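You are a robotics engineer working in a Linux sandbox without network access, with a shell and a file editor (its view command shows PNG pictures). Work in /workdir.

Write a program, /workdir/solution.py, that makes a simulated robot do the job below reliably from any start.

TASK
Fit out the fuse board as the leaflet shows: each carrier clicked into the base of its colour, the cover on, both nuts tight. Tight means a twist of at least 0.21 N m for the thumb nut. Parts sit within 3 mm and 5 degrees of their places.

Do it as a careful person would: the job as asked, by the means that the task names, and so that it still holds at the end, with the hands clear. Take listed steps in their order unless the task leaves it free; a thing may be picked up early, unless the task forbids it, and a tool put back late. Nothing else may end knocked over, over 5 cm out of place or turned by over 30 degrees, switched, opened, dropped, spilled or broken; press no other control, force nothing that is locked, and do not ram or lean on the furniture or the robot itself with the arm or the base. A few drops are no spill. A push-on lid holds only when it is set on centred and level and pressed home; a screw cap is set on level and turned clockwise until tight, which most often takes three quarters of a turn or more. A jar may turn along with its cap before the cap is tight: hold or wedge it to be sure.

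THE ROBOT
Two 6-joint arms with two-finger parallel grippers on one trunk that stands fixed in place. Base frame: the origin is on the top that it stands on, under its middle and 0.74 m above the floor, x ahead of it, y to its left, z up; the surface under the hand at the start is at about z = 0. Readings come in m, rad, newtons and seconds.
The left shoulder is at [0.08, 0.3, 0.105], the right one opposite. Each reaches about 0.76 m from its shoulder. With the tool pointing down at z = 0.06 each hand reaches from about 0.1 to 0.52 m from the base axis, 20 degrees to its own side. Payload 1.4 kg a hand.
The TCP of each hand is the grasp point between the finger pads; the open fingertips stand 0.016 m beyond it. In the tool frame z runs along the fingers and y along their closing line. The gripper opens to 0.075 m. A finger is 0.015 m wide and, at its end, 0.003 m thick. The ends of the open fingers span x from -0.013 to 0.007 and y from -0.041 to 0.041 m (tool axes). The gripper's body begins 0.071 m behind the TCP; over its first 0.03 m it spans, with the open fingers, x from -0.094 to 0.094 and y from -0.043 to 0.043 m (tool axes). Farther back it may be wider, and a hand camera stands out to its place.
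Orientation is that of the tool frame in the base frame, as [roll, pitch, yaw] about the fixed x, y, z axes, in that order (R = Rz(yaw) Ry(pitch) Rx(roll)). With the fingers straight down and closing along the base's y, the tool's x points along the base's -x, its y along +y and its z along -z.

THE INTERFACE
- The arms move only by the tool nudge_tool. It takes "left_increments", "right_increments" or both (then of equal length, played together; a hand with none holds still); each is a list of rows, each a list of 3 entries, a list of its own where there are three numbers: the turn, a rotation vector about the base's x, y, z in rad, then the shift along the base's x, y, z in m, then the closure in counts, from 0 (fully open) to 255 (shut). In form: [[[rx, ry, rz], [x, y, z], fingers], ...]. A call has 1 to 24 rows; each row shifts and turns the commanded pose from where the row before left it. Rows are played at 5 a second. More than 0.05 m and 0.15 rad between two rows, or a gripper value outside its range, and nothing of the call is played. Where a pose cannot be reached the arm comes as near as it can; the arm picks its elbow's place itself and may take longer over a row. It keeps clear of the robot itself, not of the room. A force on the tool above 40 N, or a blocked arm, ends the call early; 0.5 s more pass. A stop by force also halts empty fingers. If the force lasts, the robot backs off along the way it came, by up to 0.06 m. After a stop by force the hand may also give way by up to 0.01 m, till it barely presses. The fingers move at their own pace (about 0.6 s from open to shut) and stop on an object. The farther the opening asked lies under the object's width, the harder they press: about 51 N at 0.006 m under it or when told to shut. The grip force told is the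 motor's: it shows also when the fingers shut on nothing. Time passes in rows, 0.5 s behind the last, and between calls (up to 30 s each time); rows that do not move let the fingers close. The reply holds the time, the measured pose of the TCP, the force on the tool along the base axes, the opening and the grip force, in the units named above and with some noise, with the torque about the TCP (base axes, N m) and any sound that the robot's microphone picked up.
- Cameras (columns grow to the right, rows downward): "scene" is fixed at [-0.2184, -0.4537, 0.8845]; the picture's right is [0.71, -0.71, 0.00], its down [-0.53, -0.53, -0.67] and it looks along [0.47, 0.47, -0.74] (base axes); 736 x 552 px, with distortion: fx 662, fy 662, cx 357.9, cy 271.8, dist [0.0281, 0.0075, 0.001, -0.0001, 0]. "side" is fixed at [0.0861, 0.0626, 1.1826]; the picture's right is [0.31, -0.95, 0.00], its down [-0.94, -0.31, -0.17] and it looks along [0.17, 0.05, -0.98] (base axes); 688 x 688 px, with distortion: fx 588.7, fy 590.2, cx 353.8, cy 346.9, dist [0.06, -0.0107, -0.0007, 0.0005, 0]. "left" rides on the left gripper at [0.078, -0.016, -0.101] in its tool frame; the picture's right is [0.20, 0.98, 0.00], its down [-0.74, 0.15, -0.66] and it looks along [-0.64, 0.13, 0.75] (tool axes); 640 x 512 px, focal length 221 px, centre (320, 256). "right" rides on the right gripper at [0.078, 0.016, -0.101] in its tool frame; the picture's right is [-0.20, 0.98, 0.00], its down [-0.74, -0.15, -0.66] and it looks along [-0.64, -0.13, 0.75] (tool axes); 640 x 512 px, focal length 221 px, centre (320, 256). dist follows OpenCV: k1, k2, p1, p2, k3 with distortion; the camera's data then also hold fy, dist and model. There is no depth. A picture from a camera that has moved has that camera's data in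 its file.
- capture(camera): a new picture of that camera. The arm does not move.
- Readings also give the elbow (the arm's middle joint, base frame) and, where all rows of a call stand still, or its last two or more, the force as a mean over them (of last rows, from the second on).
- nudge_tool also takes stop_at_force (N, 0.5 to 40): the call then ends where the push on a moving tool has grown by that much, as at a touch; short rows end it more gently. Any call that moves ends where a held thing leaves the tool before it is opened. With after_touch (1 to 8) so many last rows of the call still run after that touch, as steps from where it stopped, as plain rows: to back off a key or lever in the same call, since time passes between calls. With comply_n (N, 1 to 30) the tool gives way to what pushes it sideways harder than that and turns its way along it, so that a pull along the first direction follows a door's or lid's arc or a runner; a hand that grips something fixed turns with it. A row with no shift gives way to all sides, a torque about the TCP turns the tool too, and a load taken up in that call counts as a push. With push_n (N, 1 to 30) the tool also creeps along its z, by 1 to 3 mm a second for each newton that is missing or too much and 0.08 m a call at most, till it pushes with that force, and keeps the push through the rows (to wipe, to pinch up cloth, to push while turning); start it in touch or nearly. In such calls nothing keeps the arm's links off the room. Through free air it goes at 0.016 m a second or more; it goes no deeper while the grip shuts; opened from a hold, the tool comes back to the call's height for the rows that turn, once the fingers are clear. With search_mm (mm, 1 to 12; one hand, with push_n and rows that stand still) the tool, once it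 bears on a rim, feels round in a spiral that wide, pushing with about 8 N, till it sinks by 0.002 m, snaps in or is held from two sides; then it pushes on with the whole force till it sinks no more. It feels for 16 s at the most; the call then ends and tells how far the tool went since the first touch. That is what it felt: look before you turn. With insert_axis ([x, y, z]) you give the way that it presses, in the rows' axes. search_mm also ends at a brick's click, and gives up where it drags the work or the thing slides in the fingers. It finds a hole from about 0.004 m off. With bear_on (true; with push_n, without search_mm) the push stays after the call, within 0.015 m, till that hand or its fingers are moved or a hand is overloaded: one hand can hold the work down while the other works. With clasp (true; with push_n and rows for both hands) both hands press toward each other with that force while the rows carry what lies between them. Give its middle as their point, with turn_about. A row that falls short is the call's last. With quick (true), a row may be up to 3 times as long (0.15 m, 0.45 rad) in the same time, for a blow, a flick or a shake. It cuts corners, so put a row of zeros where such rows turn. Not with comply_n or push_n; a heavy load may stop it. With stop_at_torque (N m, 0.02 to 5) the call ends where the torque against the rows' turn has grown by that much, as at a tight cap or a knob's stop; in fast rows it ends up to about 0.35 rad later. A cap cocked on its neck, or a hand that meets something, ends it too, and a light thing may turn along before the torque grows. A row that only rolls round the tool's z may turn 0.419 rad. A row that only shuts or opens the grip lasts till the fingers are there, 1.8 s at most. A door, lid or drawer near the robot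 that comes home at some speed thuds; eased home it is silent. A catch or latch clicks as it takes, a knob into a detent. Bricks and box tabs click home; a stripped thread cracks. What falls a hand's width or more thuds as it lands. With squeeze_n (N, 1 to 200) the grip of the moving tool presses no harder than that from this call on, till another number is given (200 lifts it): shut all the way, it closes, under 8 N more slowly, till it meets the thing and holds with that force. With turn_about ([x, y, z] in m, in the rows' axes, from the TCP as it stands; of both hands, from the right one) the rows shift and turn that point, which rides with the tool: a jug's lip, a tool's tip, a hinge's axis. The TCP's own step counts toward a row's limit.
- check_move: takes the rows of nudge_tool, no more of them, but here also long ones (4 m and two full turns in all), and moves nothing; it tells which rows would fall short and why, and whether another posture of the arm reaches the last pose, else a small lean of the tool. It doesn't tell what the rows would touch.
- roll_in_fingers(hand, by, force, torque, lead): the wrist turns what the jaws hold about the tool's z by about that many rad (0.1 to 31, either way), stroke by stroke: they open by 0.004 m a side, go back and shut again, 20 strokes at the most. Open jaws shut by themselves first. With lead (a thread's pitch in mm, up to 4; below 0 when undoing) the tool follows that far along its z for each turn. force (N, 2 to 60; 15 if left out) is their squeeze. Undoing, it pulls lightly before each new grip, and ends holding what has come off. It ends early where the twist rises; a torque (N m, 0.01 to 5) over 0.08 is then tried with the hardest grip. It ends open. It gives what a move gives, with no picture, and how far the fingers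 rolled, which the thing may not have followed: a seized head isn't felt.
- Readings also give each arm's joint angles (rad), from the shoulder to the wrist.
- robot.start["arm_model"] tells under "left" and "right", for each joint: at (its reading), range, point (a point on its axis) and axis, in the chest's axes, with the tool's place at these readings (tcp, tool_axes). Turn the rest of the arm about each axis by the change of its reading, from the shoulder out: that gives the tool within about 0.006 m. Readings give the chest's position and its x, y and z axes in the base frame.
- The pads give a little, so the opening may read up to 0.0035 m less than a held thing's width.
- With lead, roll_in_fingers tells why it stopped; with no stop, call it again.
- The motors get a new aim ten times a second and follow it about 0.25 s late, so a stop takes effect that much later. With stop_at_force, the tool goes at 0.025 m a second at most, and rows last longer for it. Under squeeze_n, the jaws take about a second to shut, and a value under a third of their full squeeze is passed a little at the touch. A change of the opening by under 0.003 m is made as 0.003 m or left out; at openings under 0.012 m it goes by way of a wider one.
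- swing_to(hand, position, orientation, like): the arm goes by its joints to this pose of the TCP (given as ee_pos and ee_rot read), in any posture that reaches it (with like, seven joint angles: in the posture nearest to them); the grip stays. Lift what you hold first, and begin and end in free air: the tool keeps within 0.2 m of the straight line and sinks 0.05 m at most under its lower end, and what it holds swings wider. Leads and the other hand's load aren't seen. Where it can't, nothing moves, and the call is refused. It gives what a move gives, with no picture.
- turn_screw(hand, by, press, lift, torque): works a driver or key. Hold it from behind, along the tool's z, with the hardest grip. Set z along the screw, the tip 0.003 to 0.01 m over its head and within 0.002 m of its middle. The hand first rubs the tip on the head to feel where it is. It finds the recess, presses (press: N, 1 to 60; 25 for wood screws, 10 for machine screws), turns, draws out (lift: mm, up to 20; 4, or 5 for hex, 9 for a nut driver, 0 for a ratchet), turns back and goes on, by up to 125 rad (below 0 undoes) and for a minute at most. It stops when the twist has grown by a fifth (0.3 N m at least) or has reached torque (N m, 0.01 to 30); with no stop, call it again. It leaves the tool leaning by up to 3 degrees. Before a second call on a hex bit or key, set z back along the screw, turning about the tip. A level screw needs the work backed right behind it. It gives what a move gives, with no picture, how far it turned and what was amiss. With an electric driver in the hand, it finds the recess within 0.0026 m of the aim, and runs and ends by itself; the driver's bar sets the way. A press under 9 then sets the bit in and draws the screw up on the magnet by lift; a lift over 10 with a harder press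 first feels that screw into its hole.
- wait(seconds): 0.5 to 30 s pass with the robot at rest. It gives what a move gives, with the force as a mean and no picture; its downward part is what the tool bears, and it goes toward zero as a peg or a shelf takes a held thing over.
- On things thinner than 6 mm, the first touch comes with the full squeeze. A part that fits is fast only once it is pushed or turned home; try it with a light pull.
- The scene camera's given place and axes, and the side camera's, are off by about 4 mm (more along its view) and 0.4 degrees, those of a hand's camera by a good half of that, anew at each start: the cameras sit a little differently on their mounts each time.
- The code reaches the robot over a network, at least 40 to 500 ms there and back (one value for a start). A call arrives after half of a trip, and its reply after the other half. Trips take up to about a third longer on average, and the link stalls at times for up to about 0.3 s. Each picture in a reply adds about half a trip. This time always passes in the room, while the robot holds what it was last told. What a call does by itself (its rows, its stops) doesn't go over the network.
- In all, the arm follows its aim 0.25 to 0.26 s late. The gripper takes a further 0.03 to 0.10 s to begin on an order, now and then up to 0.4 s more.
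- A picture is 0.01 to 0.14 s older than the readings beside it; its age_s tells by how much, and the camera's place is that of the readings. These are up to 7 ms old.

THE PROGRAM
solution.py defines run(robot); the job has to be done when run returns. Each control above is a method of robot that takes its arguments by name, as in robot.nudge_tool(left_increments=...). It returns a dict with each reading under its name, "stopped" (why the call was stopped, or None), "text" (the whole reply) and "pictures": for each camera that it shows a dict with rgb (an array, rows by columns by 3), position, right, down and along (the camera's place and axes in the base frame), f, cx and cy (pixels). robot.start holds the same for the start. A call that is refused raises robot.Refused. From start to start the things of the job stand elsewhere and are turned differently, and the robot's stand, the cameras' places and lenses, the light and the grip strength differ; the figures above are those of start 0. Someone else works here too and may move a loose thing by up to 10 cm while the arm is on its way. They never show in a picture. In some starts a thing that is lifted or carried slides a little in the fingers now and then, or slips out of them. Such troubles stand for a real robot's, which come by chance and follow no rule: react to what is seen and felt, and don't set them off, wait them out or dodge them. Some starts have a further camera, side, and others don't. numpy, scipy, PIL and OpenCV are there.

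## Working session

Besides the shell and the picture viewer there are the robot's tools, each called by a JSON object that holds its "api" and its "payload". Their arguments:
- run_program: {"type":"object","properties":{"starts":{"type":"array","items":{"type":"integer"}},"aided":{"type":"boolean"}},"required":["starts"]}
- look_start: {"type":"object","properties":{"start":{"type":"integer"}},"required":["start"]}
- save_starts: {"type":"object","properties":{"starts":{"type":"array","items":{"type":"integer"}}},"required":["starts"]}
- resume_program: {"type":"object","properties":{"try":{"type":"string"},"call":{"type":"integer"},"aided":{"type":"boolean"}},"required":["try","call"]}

Start 0 reads:
t: 0.0
left_ee_pos: [0.3978, 0.2952, 0.1187]
left_ee_rot: [-3.129, -0.009, -3.137]
left_contact_force: [0.9, -0.5, 0.5]
left_ft_torque: [-0.03, -0.02, -0.01]
left_width: 0.075
left_gripper_force: 0.0
left_joint angles: [0.007, 0.438, 0.0, 1.316, 1.396, 1.559, 0.012]
left_elbow: [0.192, 0.2991, 0.344]
right_ee_pos: [0.396, -0.2951, 0.1243]
right_ee_rot: [3.133, -0.028, 3.138]
right_contact_force: [-0.1, 0.5, 0.2]
right_ft_torque: [-0.03, 0.01, 0.02]
right_width: 0.075
right_gripper_force: 0.0
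right_joint angles: [0.009, 0.454, 0.0, 1.276, 1.442, 1.562, 0.01]
right_elbow: [0.1959, -0.2989, 0.3418]
chest position: [-0.0002, 0.0001, 0.1052]
chest axes: [[1.0, 0.0, 0.0], [0.0, 1.0, 0.0], [0.0, 0.0, 1.0]]
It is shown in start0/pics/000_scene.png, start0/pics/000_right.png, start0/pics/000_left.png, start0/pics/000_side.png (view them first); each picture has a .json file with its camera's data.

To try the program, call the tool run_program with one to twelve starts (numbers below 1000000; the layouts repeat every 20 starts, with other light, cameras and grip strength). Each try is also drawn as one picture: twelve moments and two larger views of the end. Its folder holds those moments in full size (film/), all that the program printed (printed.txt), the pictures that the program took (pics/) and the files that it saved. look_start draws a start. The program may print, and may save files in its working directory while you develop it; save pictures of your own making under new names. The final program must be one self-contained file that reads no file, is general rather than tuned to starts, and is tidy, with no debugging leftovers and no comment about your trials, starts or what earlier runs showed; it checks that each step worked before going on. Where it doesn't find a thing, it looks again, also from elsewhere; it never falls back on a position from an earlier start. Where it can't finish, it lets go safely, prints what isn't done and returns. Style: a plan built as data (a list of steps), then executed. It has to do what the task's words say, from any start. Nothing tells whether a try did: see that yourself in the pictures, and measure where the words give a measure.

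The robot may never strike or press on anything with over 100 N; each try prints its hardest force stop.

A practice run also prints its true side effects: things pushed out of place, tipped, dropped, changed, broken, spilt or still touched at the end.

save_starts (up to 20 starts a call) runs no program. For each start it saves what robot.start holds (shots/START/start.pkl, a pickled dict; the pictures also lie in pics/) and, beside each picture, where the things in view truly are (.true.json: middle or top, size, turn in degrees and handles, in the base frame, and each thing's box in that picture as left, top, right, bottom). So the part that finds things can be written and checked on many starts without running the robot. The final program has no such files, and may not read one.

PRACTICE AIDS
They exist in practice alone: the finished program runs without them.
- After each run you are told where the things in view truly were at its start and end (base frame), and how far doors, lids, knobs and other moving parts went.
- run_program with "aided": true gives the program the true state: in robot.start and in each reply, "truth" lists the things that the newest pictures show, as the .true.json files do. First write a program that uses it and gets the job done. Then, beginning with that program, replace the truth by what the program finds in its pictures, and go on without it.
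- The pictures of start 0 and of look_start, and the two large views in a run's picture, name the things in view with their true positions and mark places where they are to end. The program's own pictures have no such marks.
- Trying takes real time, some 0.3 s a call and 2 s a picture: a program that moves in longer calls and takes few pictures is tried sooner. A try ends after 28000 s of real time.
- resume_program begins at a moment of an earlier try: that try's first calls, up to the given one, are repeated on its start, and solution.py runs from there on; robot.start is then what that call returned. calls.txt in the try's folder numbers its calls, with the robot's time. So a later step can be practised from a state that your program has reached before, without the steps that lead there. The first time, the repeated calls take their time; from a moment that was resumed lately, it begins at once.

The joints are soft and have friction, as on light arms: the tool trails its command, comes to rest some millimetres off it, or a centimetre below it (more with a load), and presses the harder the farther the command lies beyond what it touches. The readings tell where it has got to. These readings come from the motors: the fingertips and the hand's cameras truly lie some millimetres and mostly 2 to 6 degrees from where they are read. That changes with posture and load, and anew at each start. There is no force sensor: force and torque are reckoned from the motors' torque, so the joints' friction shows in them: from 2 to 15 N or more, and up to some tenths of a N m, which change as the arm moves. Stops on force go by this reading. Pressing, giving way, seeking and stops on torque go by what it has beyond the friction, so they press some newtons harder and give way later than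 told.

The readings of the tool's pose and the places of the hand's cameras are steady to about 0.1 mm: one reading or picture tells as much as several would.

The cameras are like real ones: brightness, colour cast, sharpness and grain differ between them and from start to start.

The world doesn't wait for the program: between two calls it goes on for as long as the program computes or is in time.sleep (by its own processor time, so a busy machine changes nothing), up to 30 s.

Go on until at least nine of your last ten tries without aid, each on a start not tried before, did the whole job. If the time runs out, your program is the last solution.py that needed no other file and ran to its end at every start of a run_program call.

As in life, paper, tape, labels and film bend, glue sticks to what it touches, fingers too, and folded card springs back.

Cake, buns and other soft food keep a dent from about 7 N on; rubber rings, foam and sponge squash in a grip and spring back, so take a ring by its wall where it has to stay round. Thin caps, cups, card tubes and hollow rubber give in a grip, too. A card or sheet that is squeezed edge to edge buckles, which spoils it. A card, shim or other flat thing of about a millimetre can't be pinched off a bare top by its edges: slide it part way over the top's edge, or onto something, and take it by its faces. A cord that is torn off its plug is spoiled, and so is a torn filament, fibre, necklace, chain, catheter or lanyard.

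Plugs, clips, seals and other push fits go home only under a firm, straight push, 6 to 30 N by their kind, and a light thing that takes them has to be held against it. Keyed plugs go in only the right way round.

```bash
cd /workdir; ls -laR . | head -60; cat start0/pics/*.json
```

```text
.:
total 16
drwxr-xr-x  4 agent agent 4096 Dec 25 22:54 .
drwxr-xr-x 22 root  root  4096 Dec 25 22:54 ..
drwxr-xr-x  2 agent agent 4096 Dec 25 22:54 pics
drwxr-xr-x  3 agent agent 4096 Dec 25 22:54 start0

./pics:
total 8
drwxr-xr-x 2 agent agent 4096 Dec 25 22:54 .
drwxr-xr-x 4 agent agent 4096 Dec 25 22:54 ..

./start0:
total 12
drwxr-xr-x 3 agent agent 4096 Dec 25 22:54 .
drwxr-xr-x 4 agent agent 4096 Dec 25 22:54 ..
drwxr-xr-x 2 agent agent 4096 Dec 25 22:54 pics

./start0/pics:
total 2416
drwxr-xr-x 2 agent agent   4096 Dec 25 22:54 .
drwxr-xr-x 3 agent agent   4096 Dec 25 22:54 ..
-rw-r--r-- 1 agent agent    197 Jan  1  1970 000_left.json
-rw-r--r-- 1 agent agent 488330 Jan  1  1970 000_left.png
-rw-r--r-- 1 agent agent    199 Jan  1  1970 000_right.json
-rw-r--r-- 1 agent agent 466433 Jan  1  1970 000_right.png
-rw-r--r-- 1 agent agent    277 Jan  1  1970 000_scene.json
-rw-r--r-- 1 agent agent 709699 Jan  1  1970 000_scene.png
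-rw-r--r-- 1 agent agent    275 Jan  1  1970 000_side.json
-rw-r--r-- 1 agent agent 777031 Jan  1  1970 000_side.png
{"position": [0.3209, 0.2801, 0.2194], "right": [-0.2071, 0.9782, -0.0096], "down": [0.744, 0.1639, 0.6478], "along": [0.6353, 0.127, -0.7618], "f": 221.0, "cx": 320.0, "cy": 256.0, "age_s": 0.049}{"position": [0.3194, -0.2794, 0.2268], "right": [0.2063, 0.9785, 0.0025], "down": [0.7573, -0.1613, 0.6328], "along": [0.6196, -0.1286, -0.7743], "f": 221.0, "cx": 320.0, "cy": 256.0, "age_s": 0.04}{"position": [-0.2184, -0.4537, 0.8845], "right": [0.7077, -0.7065, 0.0], "down": [-0.5262, -0.5271, -0.6673], "along": [0.4715, 0.4722, -0.7448], "f": 662.0, "cx": 357.9, "cy": 271.8, "fy": 662.0, "dist": [0.0281, 0.0075, 0.001, -0.0001, 0], "model": "radial", "age_s": 0.035}{"position": [0.0861, 0.0626, 1.1826], "right": [0.3134, -0.9496, 0.0], "down": [-0.9352, -0.3086, -0.1738], "along": [0.1651, 0.0545, -0.9848], "f": 588.7, "cx": 353.8, "cy": 346.9, "fy": 590.2, "dist": [0.06, -0.0107, -0.0007, 0.0005, 0], "model": "radial", "age_s": 0.031}
```

View /workdir/start0/pics/000_scene.png

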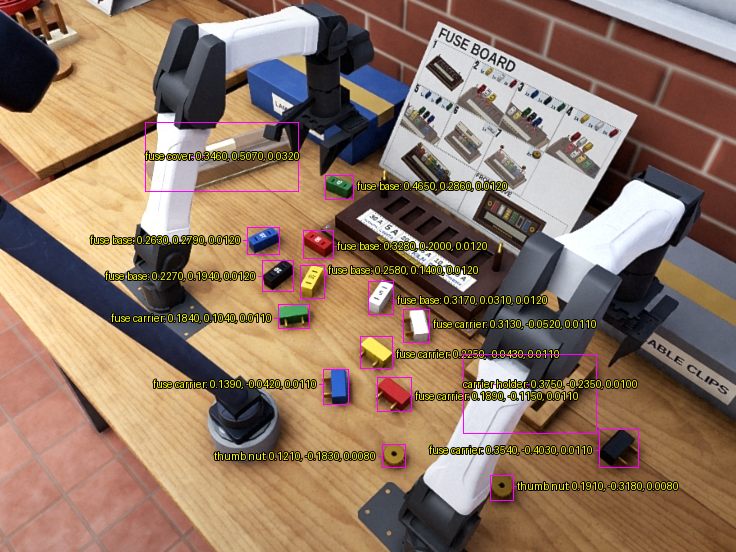

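View /workdir/start0/pics/000_side.png

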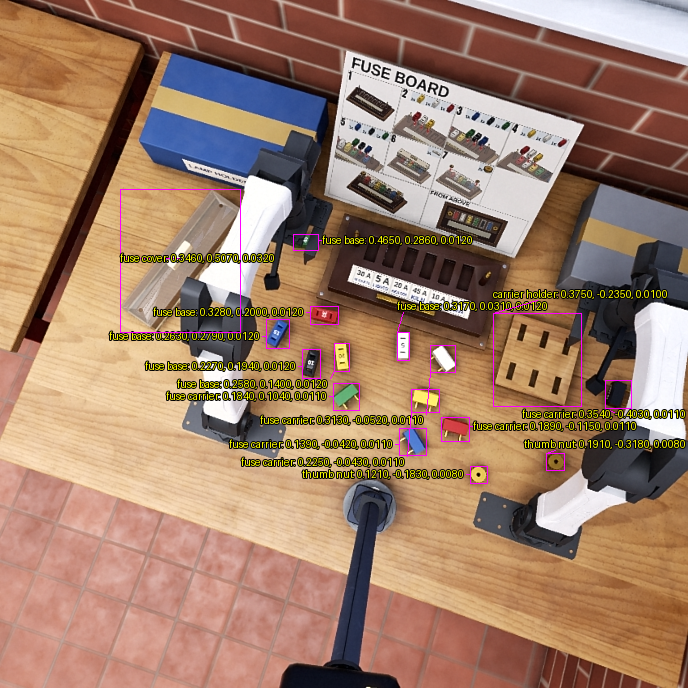

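View /workdir/start0/pics/000_left.png

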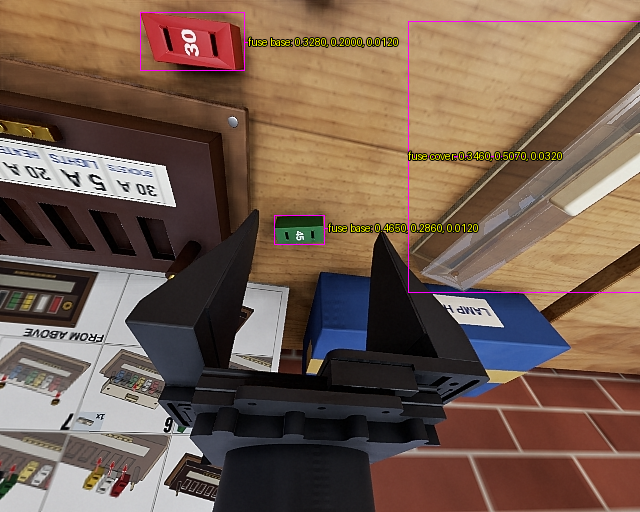

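View /workdir/start0/pics/000_right.png

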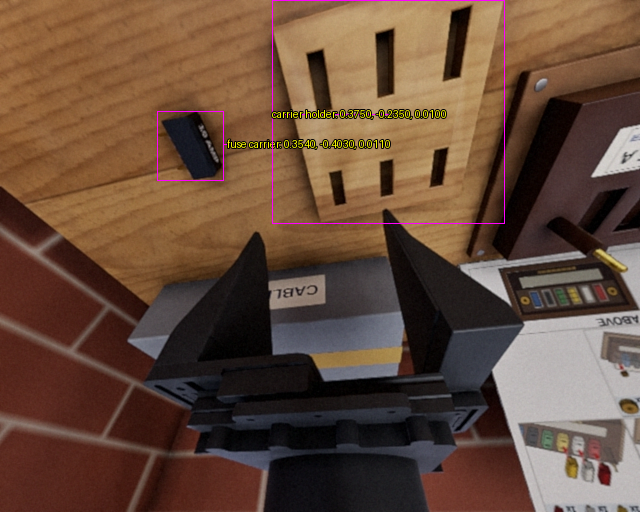

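{"api": "save_starts", "payload": {"starts": [0,1,2,3,4,5,6,7,8,9,10,11,12,13,14,15,16,17,18,19]}}

```text
shots/0: start.pkl, pics/000_scene.true.json, pics/000_right.true.json, pics/000_left.true.json, pics/000_side.true.json
shots/1: start.pkl, pics/000_scene.true.json, pics/000_right.true.json, pics/000_left.true.json, pics/000_side.true.json
shots/2: start.pkl, pics/000_scene.true.json, pics/000_right.true.json, pics/000_left.true.json, pics/000_side.true.json
shots/3: start.pkl, pics/000_scene.true.json, pics/000_right.true.json, pics/000_left.true.json, pics/000_side.true.json
shots/4: start.pkl, pics/000_scene.true.json, pics/000_right.true.json, pics/000_left.true.json, pics/000_side.true.json
shots/5: start.pkl, pics/000_scene.true.json, pics/000_right.true.json, pics/000_left.true.json, pics/000_side.true.json
shots/6: start.pkl, pics/000_scene.true.json, pics/000_right.true.json, pics/000_left.true.json, pics/000_side.true.json
shots/7: start.pkl, pics/000_scene.true.json, pics/000_right.true.json, pics/000_left.true.json, pics/000_side.true.json
shots/8: start.pkl, pics/000_scene.true.json, pics/000_right.true.json, pics/000_left.true.json, pics/000_side.true.json
shots/9: start.pkl, pics/000_scene.true.json, pics/000_right.true.json, pics/000_left.true.json, pics/000_side.true.json
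shots/10: start.pkl, pics/000_scene.true.json, pics/000_right.true.json, pics/000_left.true.json, pics/000_side.true.json
shots/11: start.pkl, pics/000_scene.true.json, pics/000_right.true.json, pics/000_left.true.json, pics/000_side.true.json
shots/12: start.pkl, pics/000_scene.true.json, pics/000_right.true.json, pics/000_left.true.json, pics/000_side.true.json
shots/13: start.pkl, pics/000_scene.true.json, pics/000_right.true.json, pics/000_left.true.json, pics/000_side.true.json
shots/14: start.pkl, pics/000_scene.true.json, pics/000_right.true.json, pics/000_left.true.json, pics/000_side.true.json
shots/15: start.pkl, pics/000_scene.true.json, pics/000_right.true.json, pics/000_left.true.json, pics/000_side.true.json
shots/16: start.pkl, pics/000_scene.true.json, pics/000_right.true.json, pics/000_left.true.json, pics/000_side.true.json
shots/17: start.pkl, pics/000_scene.true.json, pics/000_right.true.json, pics/000_left.true.json, pics/000_side.true.json
shots/18: start.pkl, pics/000_scene.true.json, pics/000_right.true.json, pics/000_left.true.json, pics/000_side.true.json
shots/19: start.pkl, pics/000_scene.true.json, pics/000_right.true.json, pics/000_left.true.json, pics/000_side.true.json
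```

```bash
cd /workdir; ls -R shots | head -40; nproc; free -g; python3 -c "
import numpy, scipy, cv2, PIL, sys; print(sys.version, numpy.__version__, scipy.__version__, cv2.__version__, PIL.__version__)"; pip list 2>/dev/null
```

```text
shots:
0
1
10
11
12
13
14
15
16
17
18
19
2
3
4
5
6
7
8
9

shots/0:
pics
start.pkl

shots/0/pics:
000_left.json
000_left.png
000_left.true.json
000_right.json
000_right.png
000_right.true.json
000_scene.json
000_scene.png
000_scene.true.json
000_side.json
000_side.png
000_side.true.json

2
               total        used        free      shared  buff/cache   available
Mem:               3           0           3           0           0           3
Swap:              0           0           0
3.13.15 (main, Aug  5 2026, 12:25:43) [GCC 15.3.0] 2.3.5 1.16.1 4.12.0 12.3.0
```

```bash
cd /workdir; cat shots/0/pics/000_side.true.json; echo; python3 -c "
import pickle
s=pickle.load(open('shots/0/start.pkl','rb'))
for k,v in s.items():
    if k=='pictures':
        for c,p in v.items(): print(c,{a:(b if a!='rgb' else b.shape) for a,b in p.items()})
    else: print(k,':',v)
"
```

```text
{"time_s": 0.0, "things": [{"name": "fuse base", "centre": [0.328, 0.2, 0.012], "size": [0.022, 0.052, 0.024], "yaw": -174.0, "tilt": 0, "foot_top_z": [0.0, 0.024], "box": [310, 306, 338, 324]}, {"name": "fuse base", "centre": [0.317, 0.031, 0.012], "size": [0.022, 0.052, 0.024], "yaw": 106.0, "tilt": 0, "foot_top_z": [0.0, 0.024], "box": [397, 332, 409, 360]}, {"name": "fuse base", "centre": [0.258, 0.14, 0.012], "size": [0.022, 0.052, 0.024], "yaw": 115.0, "tilt": 0, "foot_top_z": [0.0, 0.024], "box": [334, 343, 349, 371]}, {"name": "fuse base", "centre": [0.465, 0.286, 0.012], "size": [0.022, 0.052, 0.024], "yaw": 13.0, "tilt": 0, "foot_top_z": [0.0, 0.024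], "box": [293, 234, 318, 250]}, {"name": "fuse base", "centre": [0.227, 0.194, 0.012], "size": [0.022, 0.052, 0.024], "yaw": 94.0, "tilt": 0, "foot_top_z": [0.0, 0.024], "box": [302, 349, 320, 378]}, {"name": "fuse base", "centre": [0.263, 0.279, 0.012], "size": [0.022, 0.052, 0.024], "yaw": 80.0, "tilt": 0, "foot_top_z": [0.0, 0.024], "box": [266, 319, 289, 348]}, {"name": "fuse cover", "centre": [0.346, 0.507, 0.032], "size": [0.3, 0.074, 0.064], "yaw": 164.0, "tilt": 0, "foot_top_z": [0.0, 0.064], "box": [120, 189, 240, 332]}, {"name": "fuse carrier", "centre": [0.189, -0.115, 0.011], "size": [0.022, 0.048, 0.037], "yaw": 2.0, "tilt": 90, "foot_top_z": [0.0, 0.022], "box": [441, 417, 469, 441]}, {"name": "fuse carrier", "centre": [0.313, -0.052, 0.011], "size": [0.022, 0.048, 0.037], "yaw": -38.0, "tilt": 90, "foot_top_z": [0.0, 0.022], "box": [430, 345, 455, 372]}, {"name": "fuse carrier", "centre": [0.225, -0.043, 0.011], "size": [0.022, 0.048, 0.037], "yaw": 3.0, "tilt": 90, "foot_top_z": [0.0, 0.022], "box": [411, 389, 439, 412]}, {"name": "fuse carrier", "centre": [0.184, 0.104, 0.011], "size": [0.022, 0.048, 0.037], "yaw": 55.0, "tilt": 90, "foot_top_z": [0.0, 0.022], "box": [333, 383, 359, 410]}, {"name": "fuse carrier", "centre": [0.354, -0.403, 0.011], "size": [0.022, 0.048, 0.037], "yaw": 87.0, "tilt": 90, "foot_top_z": [0.0, 0.022], "box": [605, 380, 631, 408]}, {"name": "fuse carrier", "centre": [0.139, -0.042, 0.011], "size": [0.022, 0.048, 0.037], "yaw": -41.0, "tilt": 90, "foot_top_z": [0.0, 0.022], "box": [399, 428, 426, 455]}, {"name": "thumb nut", "centre": [0.191, -0.318, 0.008], "size": [0.03, 0.03, 0.016], "yaw": 20.0, "tilt": 0, "foot_top_z": [0.0, 0.016], "box": [546, 453, 564, 470]}, {"name": "thumb nut", "centre": [0.121, -0.183, 0.008], "size":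 [0.03, 0.03, 0.016], "yaw": 101.0, "tilt": 0, "foot_top_z": [0.0, 0.016], "box": [470, 466, 487, 483]}, {"name": "carrier holder", "centre": [0.375, -0.235, 0.01], "size": [0.14, 0.15, 0.02], "yaw": -90.0, "tilt": 0, "foot_top_z": [0.0, 0.02], "box": [493, 313, 581, 406]}]}
stopped : None
text : t: 0.0
left_ee_pos: [0.3978, 0.2952, 0.1187]
left_ee_rot: [-3.129, -0.009, -3.137]
left_contact_force: [0.9, -0.5, 0.5]
left_ft_torque: [-0.03, -0.02, -0.01]
left_width: 0.075
left_gripper_force: 0.0
left_joint angles: [0.007, 0.438, 0.0, 1.316, 1.396, 1.559, 0.012]
left_elbow: [0.192, 0.2991, 0.344]
right_ee_pos: [0.396, -0.2951, 0.1243]
right_ee_rot: [3.133, -0.028, 3.138]
right_contact_force: [-0.1, 0.5, 0.2]
right_ft_torque: [-0.03, 0.01, 0.02]
right_width: 0.075
right_gripper_force: 0.0
right_joint angles: [0.009, 0.454, 0.0, 1.276, 1.442, 1.562, 0.01]
right_elbow: [0.1959, -0.2989, 0.3418]
chest position: [-0.0002, 0.0001, 0.1052]
chest axes: [[1.0, 0.0, 0.0], [0.0, 1.0, 0.0], [0.0, 0.0, 1.0]]
t : 0.0
left_ee_pos : [0.3978, 0.2952, 0.1187]
left_ee_rot : [-3.129, -0.009, -3.137]
left_contact_force : [0.9, -0.5, 0.5]
left_ft_torque : [-0.03, -0.02, -0.01]
left_width : 0.075
left_gripper_force : 0.0
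left_joint angles : [0.007, 0.438, 0.0, 1.316, 1.396, 1.559, 0.012]
left_elbow : [0.192, 0.2991, 0.344]
right_ee_pos : [0.396, -0.2951, 0.1243]
right_ee_rot : [3.133, -0.028, 3.138]
right_contact_force : [-0.1, 0.5, 0.2]
right_ft_torque : [-0.03, 0.01, 0.02]
right_width : 0.075
right_gripper_force : 0.0
right_joint angles : [0.009, 0.454, 0.0, 1.276, 1.442, 1.562, 0.01]
right_elbow : [0.1959, -0.2989, 0.3418]
chest position : [-0.0002, 0.0001, 0.1052]
chest axes : [[1.0, 0.0, 0.0], [0.0, 1.0, 0.0], [0.0, 0.0, 1.0]]
scene {'position': array([-0.2184, -0.4537,  0.8845]), 'right': array([ 0.7077, -0.7065,  0.    ]), 'down': array([-0.5262, -0.5271, -0.6673]), 'along': array([ 0.4715,  0.4722, -0.7448]), 'f': 662.0, 'cx': 357.9, 'cy': 271.8, 'fy': 662.0, 'dist': array([ 0.0281,  0.0075,  0.001 , -0.0001,  0.    ]), 'model': 'radial', 'age_s': 0.035, 'rgb': (552, 736, 3)}
right {'position': array([ 0.3194, -0.2794,  0.2268]), 'right': array([0.2063, 0.9785, 0.0025]), 'down': array([ 0.7573, -0.1613,  0.6328]), 'along': array([ 0.6196, -0.1286, -0.7743]), 'f': 221.0, 'cx': 320.0, 'cy': 256.0, 'age_s': 0.04, 'rgb': (512, 640, 3)}
left {'position': array([0.3209, 0.2801, 0.2194]), 'right': array([-0.2071,  0.9782, -0.0096]), 'down': array([0.744 , 0.1639, 0.6478]), 'along': array([ 0.6353,  0.127 , -0.7618]), 'f': 221.0, 'cx': 320.0, 'cy': 256.0, 'age_s': 0.049, 'rgb': (512, 640, 3)}
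side {'position': array([0.0861, 0.0626, 1.1826]), 'right': array([ 0.3134, -0.9496,  0.    ]), 'down': array([-0.9352, -0.3086, -0.1738]), 'along': array([ 0.1651,  0.0545, -0.9848]), 'f': 588.7, 'cx': 353.8, 'cy': 346.9, 'fy': 590.2, 'dist': array([ 0.06  , -0.0107, -0.0007,  0.0005,  0.    ]), 'model': 'radial', 'age_s': 0.031, 'rgb': (688, 688, 3)}
arm_model : {'left': {'at': [0.00698, 0.4379, 0.0, 1.31563, 1.39609, 1.55928, 0.01134], 'range': [[-2.58309, 3.01942], [-1.53589, 2.05949], [0.0, 0.0], [0.03491, 3.05433], [-1.53589, 1.53589], [0.03491, 3.10669], [-2.05949, 2.05949]], 'point': [[0.06, 0.3, -0.0409], [0.08, 0.2998, 0.0], [0.08, 0.2998, 0.0], [0.1919, 0.299, 0.2391], [0.4438, 0.2973, 0.2536], [0.4827, 0.297, 0.1793], [0.4429, 0.2969, 0.1443]], 'axis': [[0.0, 0.0, -1.0], [0.007, 1.0, 0.0], [0.0, 0.0, 0.0], [0.007, 1.0, 0.0], [0.007, 1.0, 0.0], [0.9999, -0.007, -0.0081], [0.0082, 0.0115, 0.9999]], 'slides': [False, False, False, False, False, False, False], 'tcp': [0.3978, 0.2952, 0.0137], 'tool_axes': [[-1.0, -0.0044, 0.0082], [-0.0045, 0.9999, -0.0114], [-0.0082, -0.0115, -0.9999]]}, 'right': {'at': [0.0082, 0.45326, 0.0, 1.27549, 1.44129, 1.56172, 0.01134], 'range': [[-2.58309, 3.01942], [-1.53589, 2.05949], [0.0, 0.0], [0.03491, 3.05433], [-1.53589, 1.53589], [0.03491, 3.10669], [-2.05949, 2.05949]], 'point': [[0.06, -0.3, -0.0409], [0.08, -0.2998, 0.0], [0.08, -0.2998, 0.0], [0.1956, -0.2989, 0.2374], [0.447, -0.2968, 0.2581], [0.4844, -0.2965, 0.183], [0.4439, -0.2965, 0.1489]], 'axis': [[0.0, 0.0, 1.0], [-0.0082, 1.0, 0.0], [0.0, 0.0, 0.0], [-0.0082, 1.0, 0.0], [-0.0082, 1.0, 0.0], [-0.9996, -0.0082, 0.0285], [-0.0285, 0.0088, -0.9996]], 'slides': [False, False, False, False, False, False, False], 'tcp': [0.3961, -0.2953, 0.0192], 'tool_axes': [[-0.9996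, 0.0031, 0.0286], [0.0034, 1.0, 0.0087], [-0.0285, 0.0088, -0.9996]]}}
```

```bash
cd /workdir; mkdir -p dev; cat > dev/mont.py <<'E'
import cv2,sys,numpy as np
def mont(ims,cols,out,sc=1):
    h=max(i.shape[0] for i in ims);w=max(i.shape[1] for i in ims)
    rows=(len(ims)+cols-1)//cols
    M=np.zeros((rows*h,cols*w,3),np.uint8)
    for k,i in enumerate(ims):
        M[k//cols*h:k//cols*h+i.shape[0],k%cols*w:k%cols*w+i.shape[1]]=i
    if sc!=1: M=cv2.resize(M,None,fx=sc,fy=sc,interpolation=cv2.INTER_AREA if sc<1 else cv2.INTER_CUBIC)
    cv2.imwrite(out,M)
if __name__=='__main__':
    mont([cv2.imread(f) for f in sys.argv[4:]],int(sys.argv[2]),sys.argv[1],float(sys.argv[3]))
E
python3 dev/mont.py dev/m1.png 3 0.9 shots/{1,2,3,4,5,6}/pics/000_scene.png; python3 dev/mont.py dev/m2.png 3 0.9 shots/{1,2,3,4,5,6}/pics/000_side.png
python3 -c "
import cv2
i=cv2.imread('shots/0/pics/000_side.png')[40:360,300:600]
cv2.imwrite('dev/c.png',cv2.resize(i,None,fx=4,fy=4,interpolation=cv2.INTER_CUBIC))"
```

```text
(no output)
```

View /workdir/dev/m1.png

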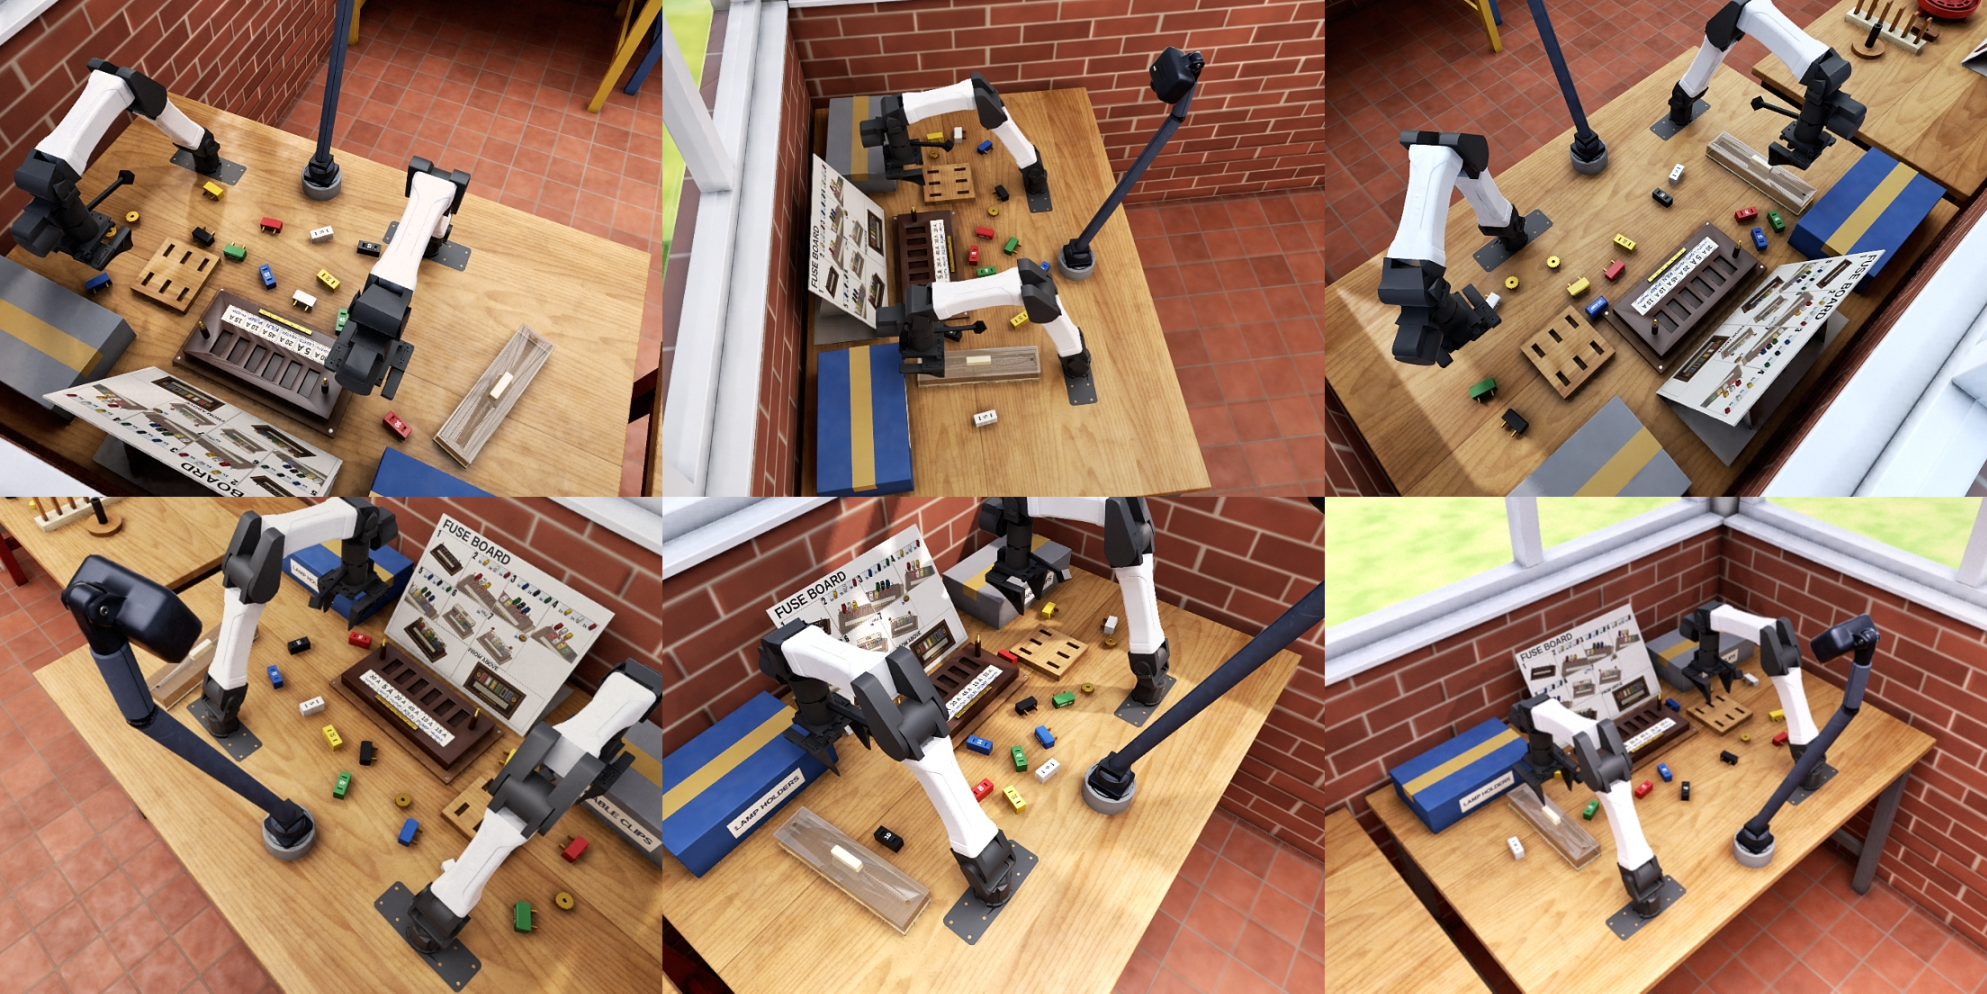

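View /workdir/dev/c.png

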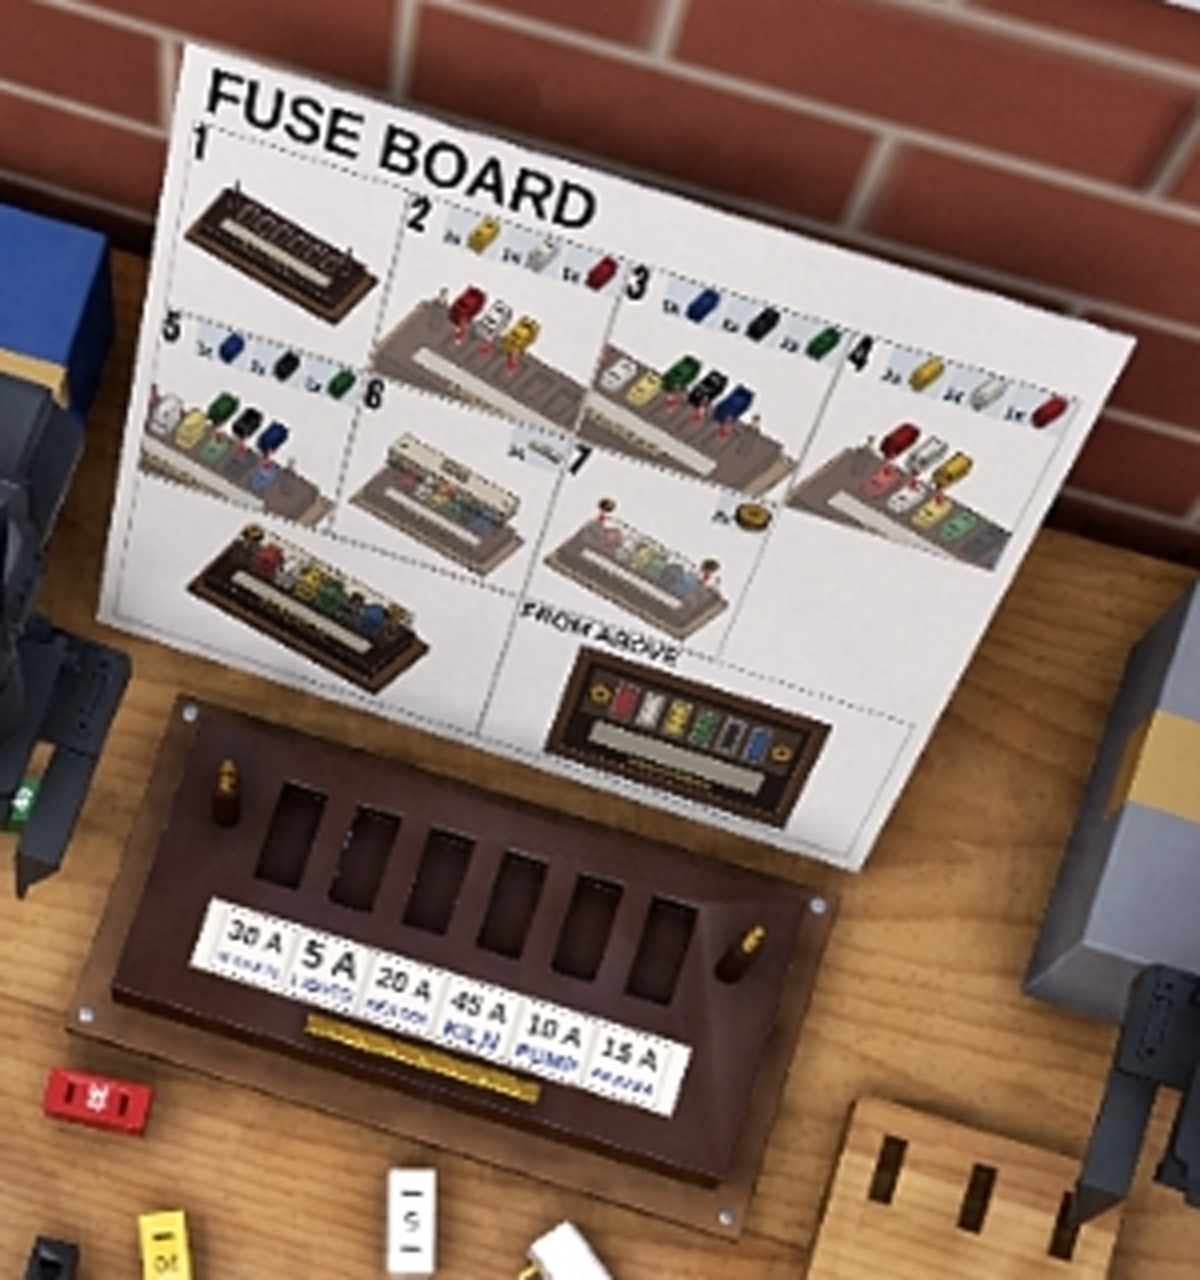

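```bash
cd /workdir; cat > dev/geo.py <<'E'
import numpy as np, cv2, pickle, json
def proj(p,P):
    P=np.asarray(P,float); d=P-np.asarray(p['position'])
    z=d@np.asarray(p['along']); x=d@np.asarray(p['right'])/z; y=d@np.asarray(p['down'])/z
    if 'dist' in p:
        k1,k2,p1,p2,k3=p['dist']; r2=x*x+y*y; s=1+k1*r2+k2*r2**2+k3*r2**3
        x,y=x*s+2*p1*x*y+p2*(r2+2*x*x), y*s+p1*(r2+2*y*y)+2*p2*x*y
    return np.stack([p['cx']+p['f']*x,p['cy']+p.get('fy',p['f'])*y],-1)
def ortho(p,x0,x1,y0,y1,z,res):
    xs=np.arange(x1,x0,-res); ys=np.arange(y1,y0,-res)
    X,Y=np.meshgrid(xs,ys,indexing='ij')
    uv=proj(p,np.stack([X,Y,np.full_like(X,z)],-1)).astype(np.float32)
    return cv2.remap(p['rgb'],uv[...,0],uv[...,1],cv2.INTER_CUBIC)
def load(n): return pickle.load(open(f'/workdir/shots/{n}/start.pkl','rb'))
E
cd dev; python3 -c "
from geo import *; from mont import mont
for g in range(3):
  ims=[]
  for n in range(g*8,min(20,g*8+8)):
    s=load(n); p=s['pictures']['side']
    ims.append(ortho(p,-0.05,0.8,-0.65,0.7,0.02,0.0015)[...,::-1].copy())
    cv2.putText(ims[-1],str(n),(10,40),0,1.2,(255,255,255),3)
  mont(ims,2,f'o{g}.png')
for n in range(20):
    s=load(n); print(n,[ (c,np.round(p['position'],2).tolist(),p['f'],p['rgb'].shape[:2]) for c,p in s['pictures'].items() if c in('scene','side')], s['pictures']['left']['f'],s['pictures']['left']['rgb'].shape, s['left_ee_pos'])
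"
```

```text
0 [('scene', [-0.22, -0.45, 0.88], 662.0, (552, 736)), ('side', [0.09, 0.06, 1.18], 588.7, (688, 688))] 221.0 (512, 640, 3) [0.3978, 0.2952, 0.1187]
1 [('scene', [0.76, 0.36, 1.02], 572.5, (552, 736)), ('side', [0.03, 0.44, 1.14], 624.3, (688, 688))] 221.0 (512, 640, 3) [0.3957, 0.2942, 0.1157]
2 [('scene', [0.38, 1.0, 1.55], 742.8, (552, 736)), ('side', [0.06, -0.09, 1.16], 571.8, (688, 688))] 221.0 (512, 640, 3) [0.3935, 0.2958, 0.1187]
3 [('scene', [0.71, -0.49, 0.99], 514.8, (552, 736)), ('side', [0.11, -0.03, 1.14], 607.7, (688, 688))] 221.0 (512, 640, 3) [0.393, 0.2947, 0.12]
4 [('scene', [-0.25, -0.37, 1.0], 611.9, (552, 736)), ('side', [0.02, -0.21, 1.52], 880.3, (688, 688))] 221.0 (512, 640, 3) [0.3964, 0.295, 0.117]
5 [('scene', [-0.15, 0.6, 0.86], 559.9, (552, 736)), ('side', [-0.03, -0.14, 1.5], 724.1, (688, 688))] 221.0 (512, 640, 3) [0.3992, 0.2946, 0.1056]
6 [('scene', [-0.62, 0.91, 1.3], 742.8, (552, 736)), ('side', [0.01, -0.29, 1.49], 883.0, (688, 688))] 221.0 (512, 640, 3) [0.3972, 0.2951, 0.114]
7 [('scene', [0.67, -0.57, 0.91], 520.4, (552, 736)), ('side', [0.14, 0.11, 1.16], 726.8, (688, 688))] 221.0 (512, 640, 3) [0.3917, 0.2949, 0.1179]
8 [('scene', [-0.14, 0.79, 1.31], 742.8, (552, 736)), ('side', [0.03, -0.01, 1.15], 620.6, (688, 688))] 221.0 (512, 640, 3) [0.3964, 0.295, 0.1157]
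9 [('scene', [-0.11, -0.52, 0.96], 634.0, (552, 736)), ('side', [0.56, -0.35, 1.13], 565.1, (688, 688))] 221.0 (512, 640, 3) [0.3966, 0.2942, 0.1158]
10 [('scene', [-0.18, 0.87, 1.09], 742.8, (552, 736)), ('side', [0.07, -0.29, 1.13], 663.9, (688, 688))] 221.0 (512, 640, 3) [0.3944, 0.2945, 0.1201]
11 [('scene', [-0.1, -0.56, 0.94], 633.5, (552, 736)), ('side', [0.59, -0.11, 1.18], 615.1, (688, 688))] 221.0 (512, 640, 3) [0.3975, 0.2947, 0.1154]
12 [('scene', [-0.29, -0.51, 0.77], 597.4, (552, 736)), ('side', [-0.01, 0.21, 1.16], 673.9, (688, 688))] 221.0 (512, 640, 3) [0.3979, 0.2969, 0.1104]
13 [('scene', [0.76, -0.45, 1.0], 602.5, (552, 736)), ('side', [0.08, -0.14, 1.17], 547.8, (688, 688))] 221.0 (512, 640, 3) [0.398, 0.2944, 0.1254]
14 [('scene', [0.03, -0.42, 1.04], 507.2, (552, 736)), ('side', [0.41, -0.16, 1.56], 756.2, (688, 688))] 221.0 (512, 640, 3) [0.3986, 0.2952, 0.1185]
15 [('scene', [-0.77, 0.95, 1.05], 742.8, (552, 736)), ('side', [0.44, -0.3, 1.22], 517.0, (688, 688))] 221.0 (512, 640, 3) [0.3985, 0.2951, 0.1195]
16 [('scene', [-0.39, 0.7, 0.93], 742.8, (552, 736)), ('side', [0.02, -0.06, 1.46], 928.5, (688, 688))] 221.0 (512, 640, 3) [0.3971, 0.2945, 0.116]
17 [('scene', [0.82, 0.36, 0.9], 576.7, (552, 736)), ('side', [0.01, -0.26, 1.52], 885.7, (688, 688))] 221.0 (512, 640, 3) [0.3995, 0.2948, 0.1154]
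18 [('scene', [-0.05, -0.62, 0.93], 502.5, (552, 736)), ('side', [0.57, -0.22, 1.52], 663.5, (688, 688))] 221.0 (512, 640, 3) [0.3946, 0.2949, 0.1191]
19 [('scene', [0.0, -0.74, 1.03], 598.6, (552, 736)), ('side', [0.43, -0.28, 1.26], 525.5, (688, 688))] 221.0 (512, 640, 3) [0.3981, 0.2949, 0.1158]
```

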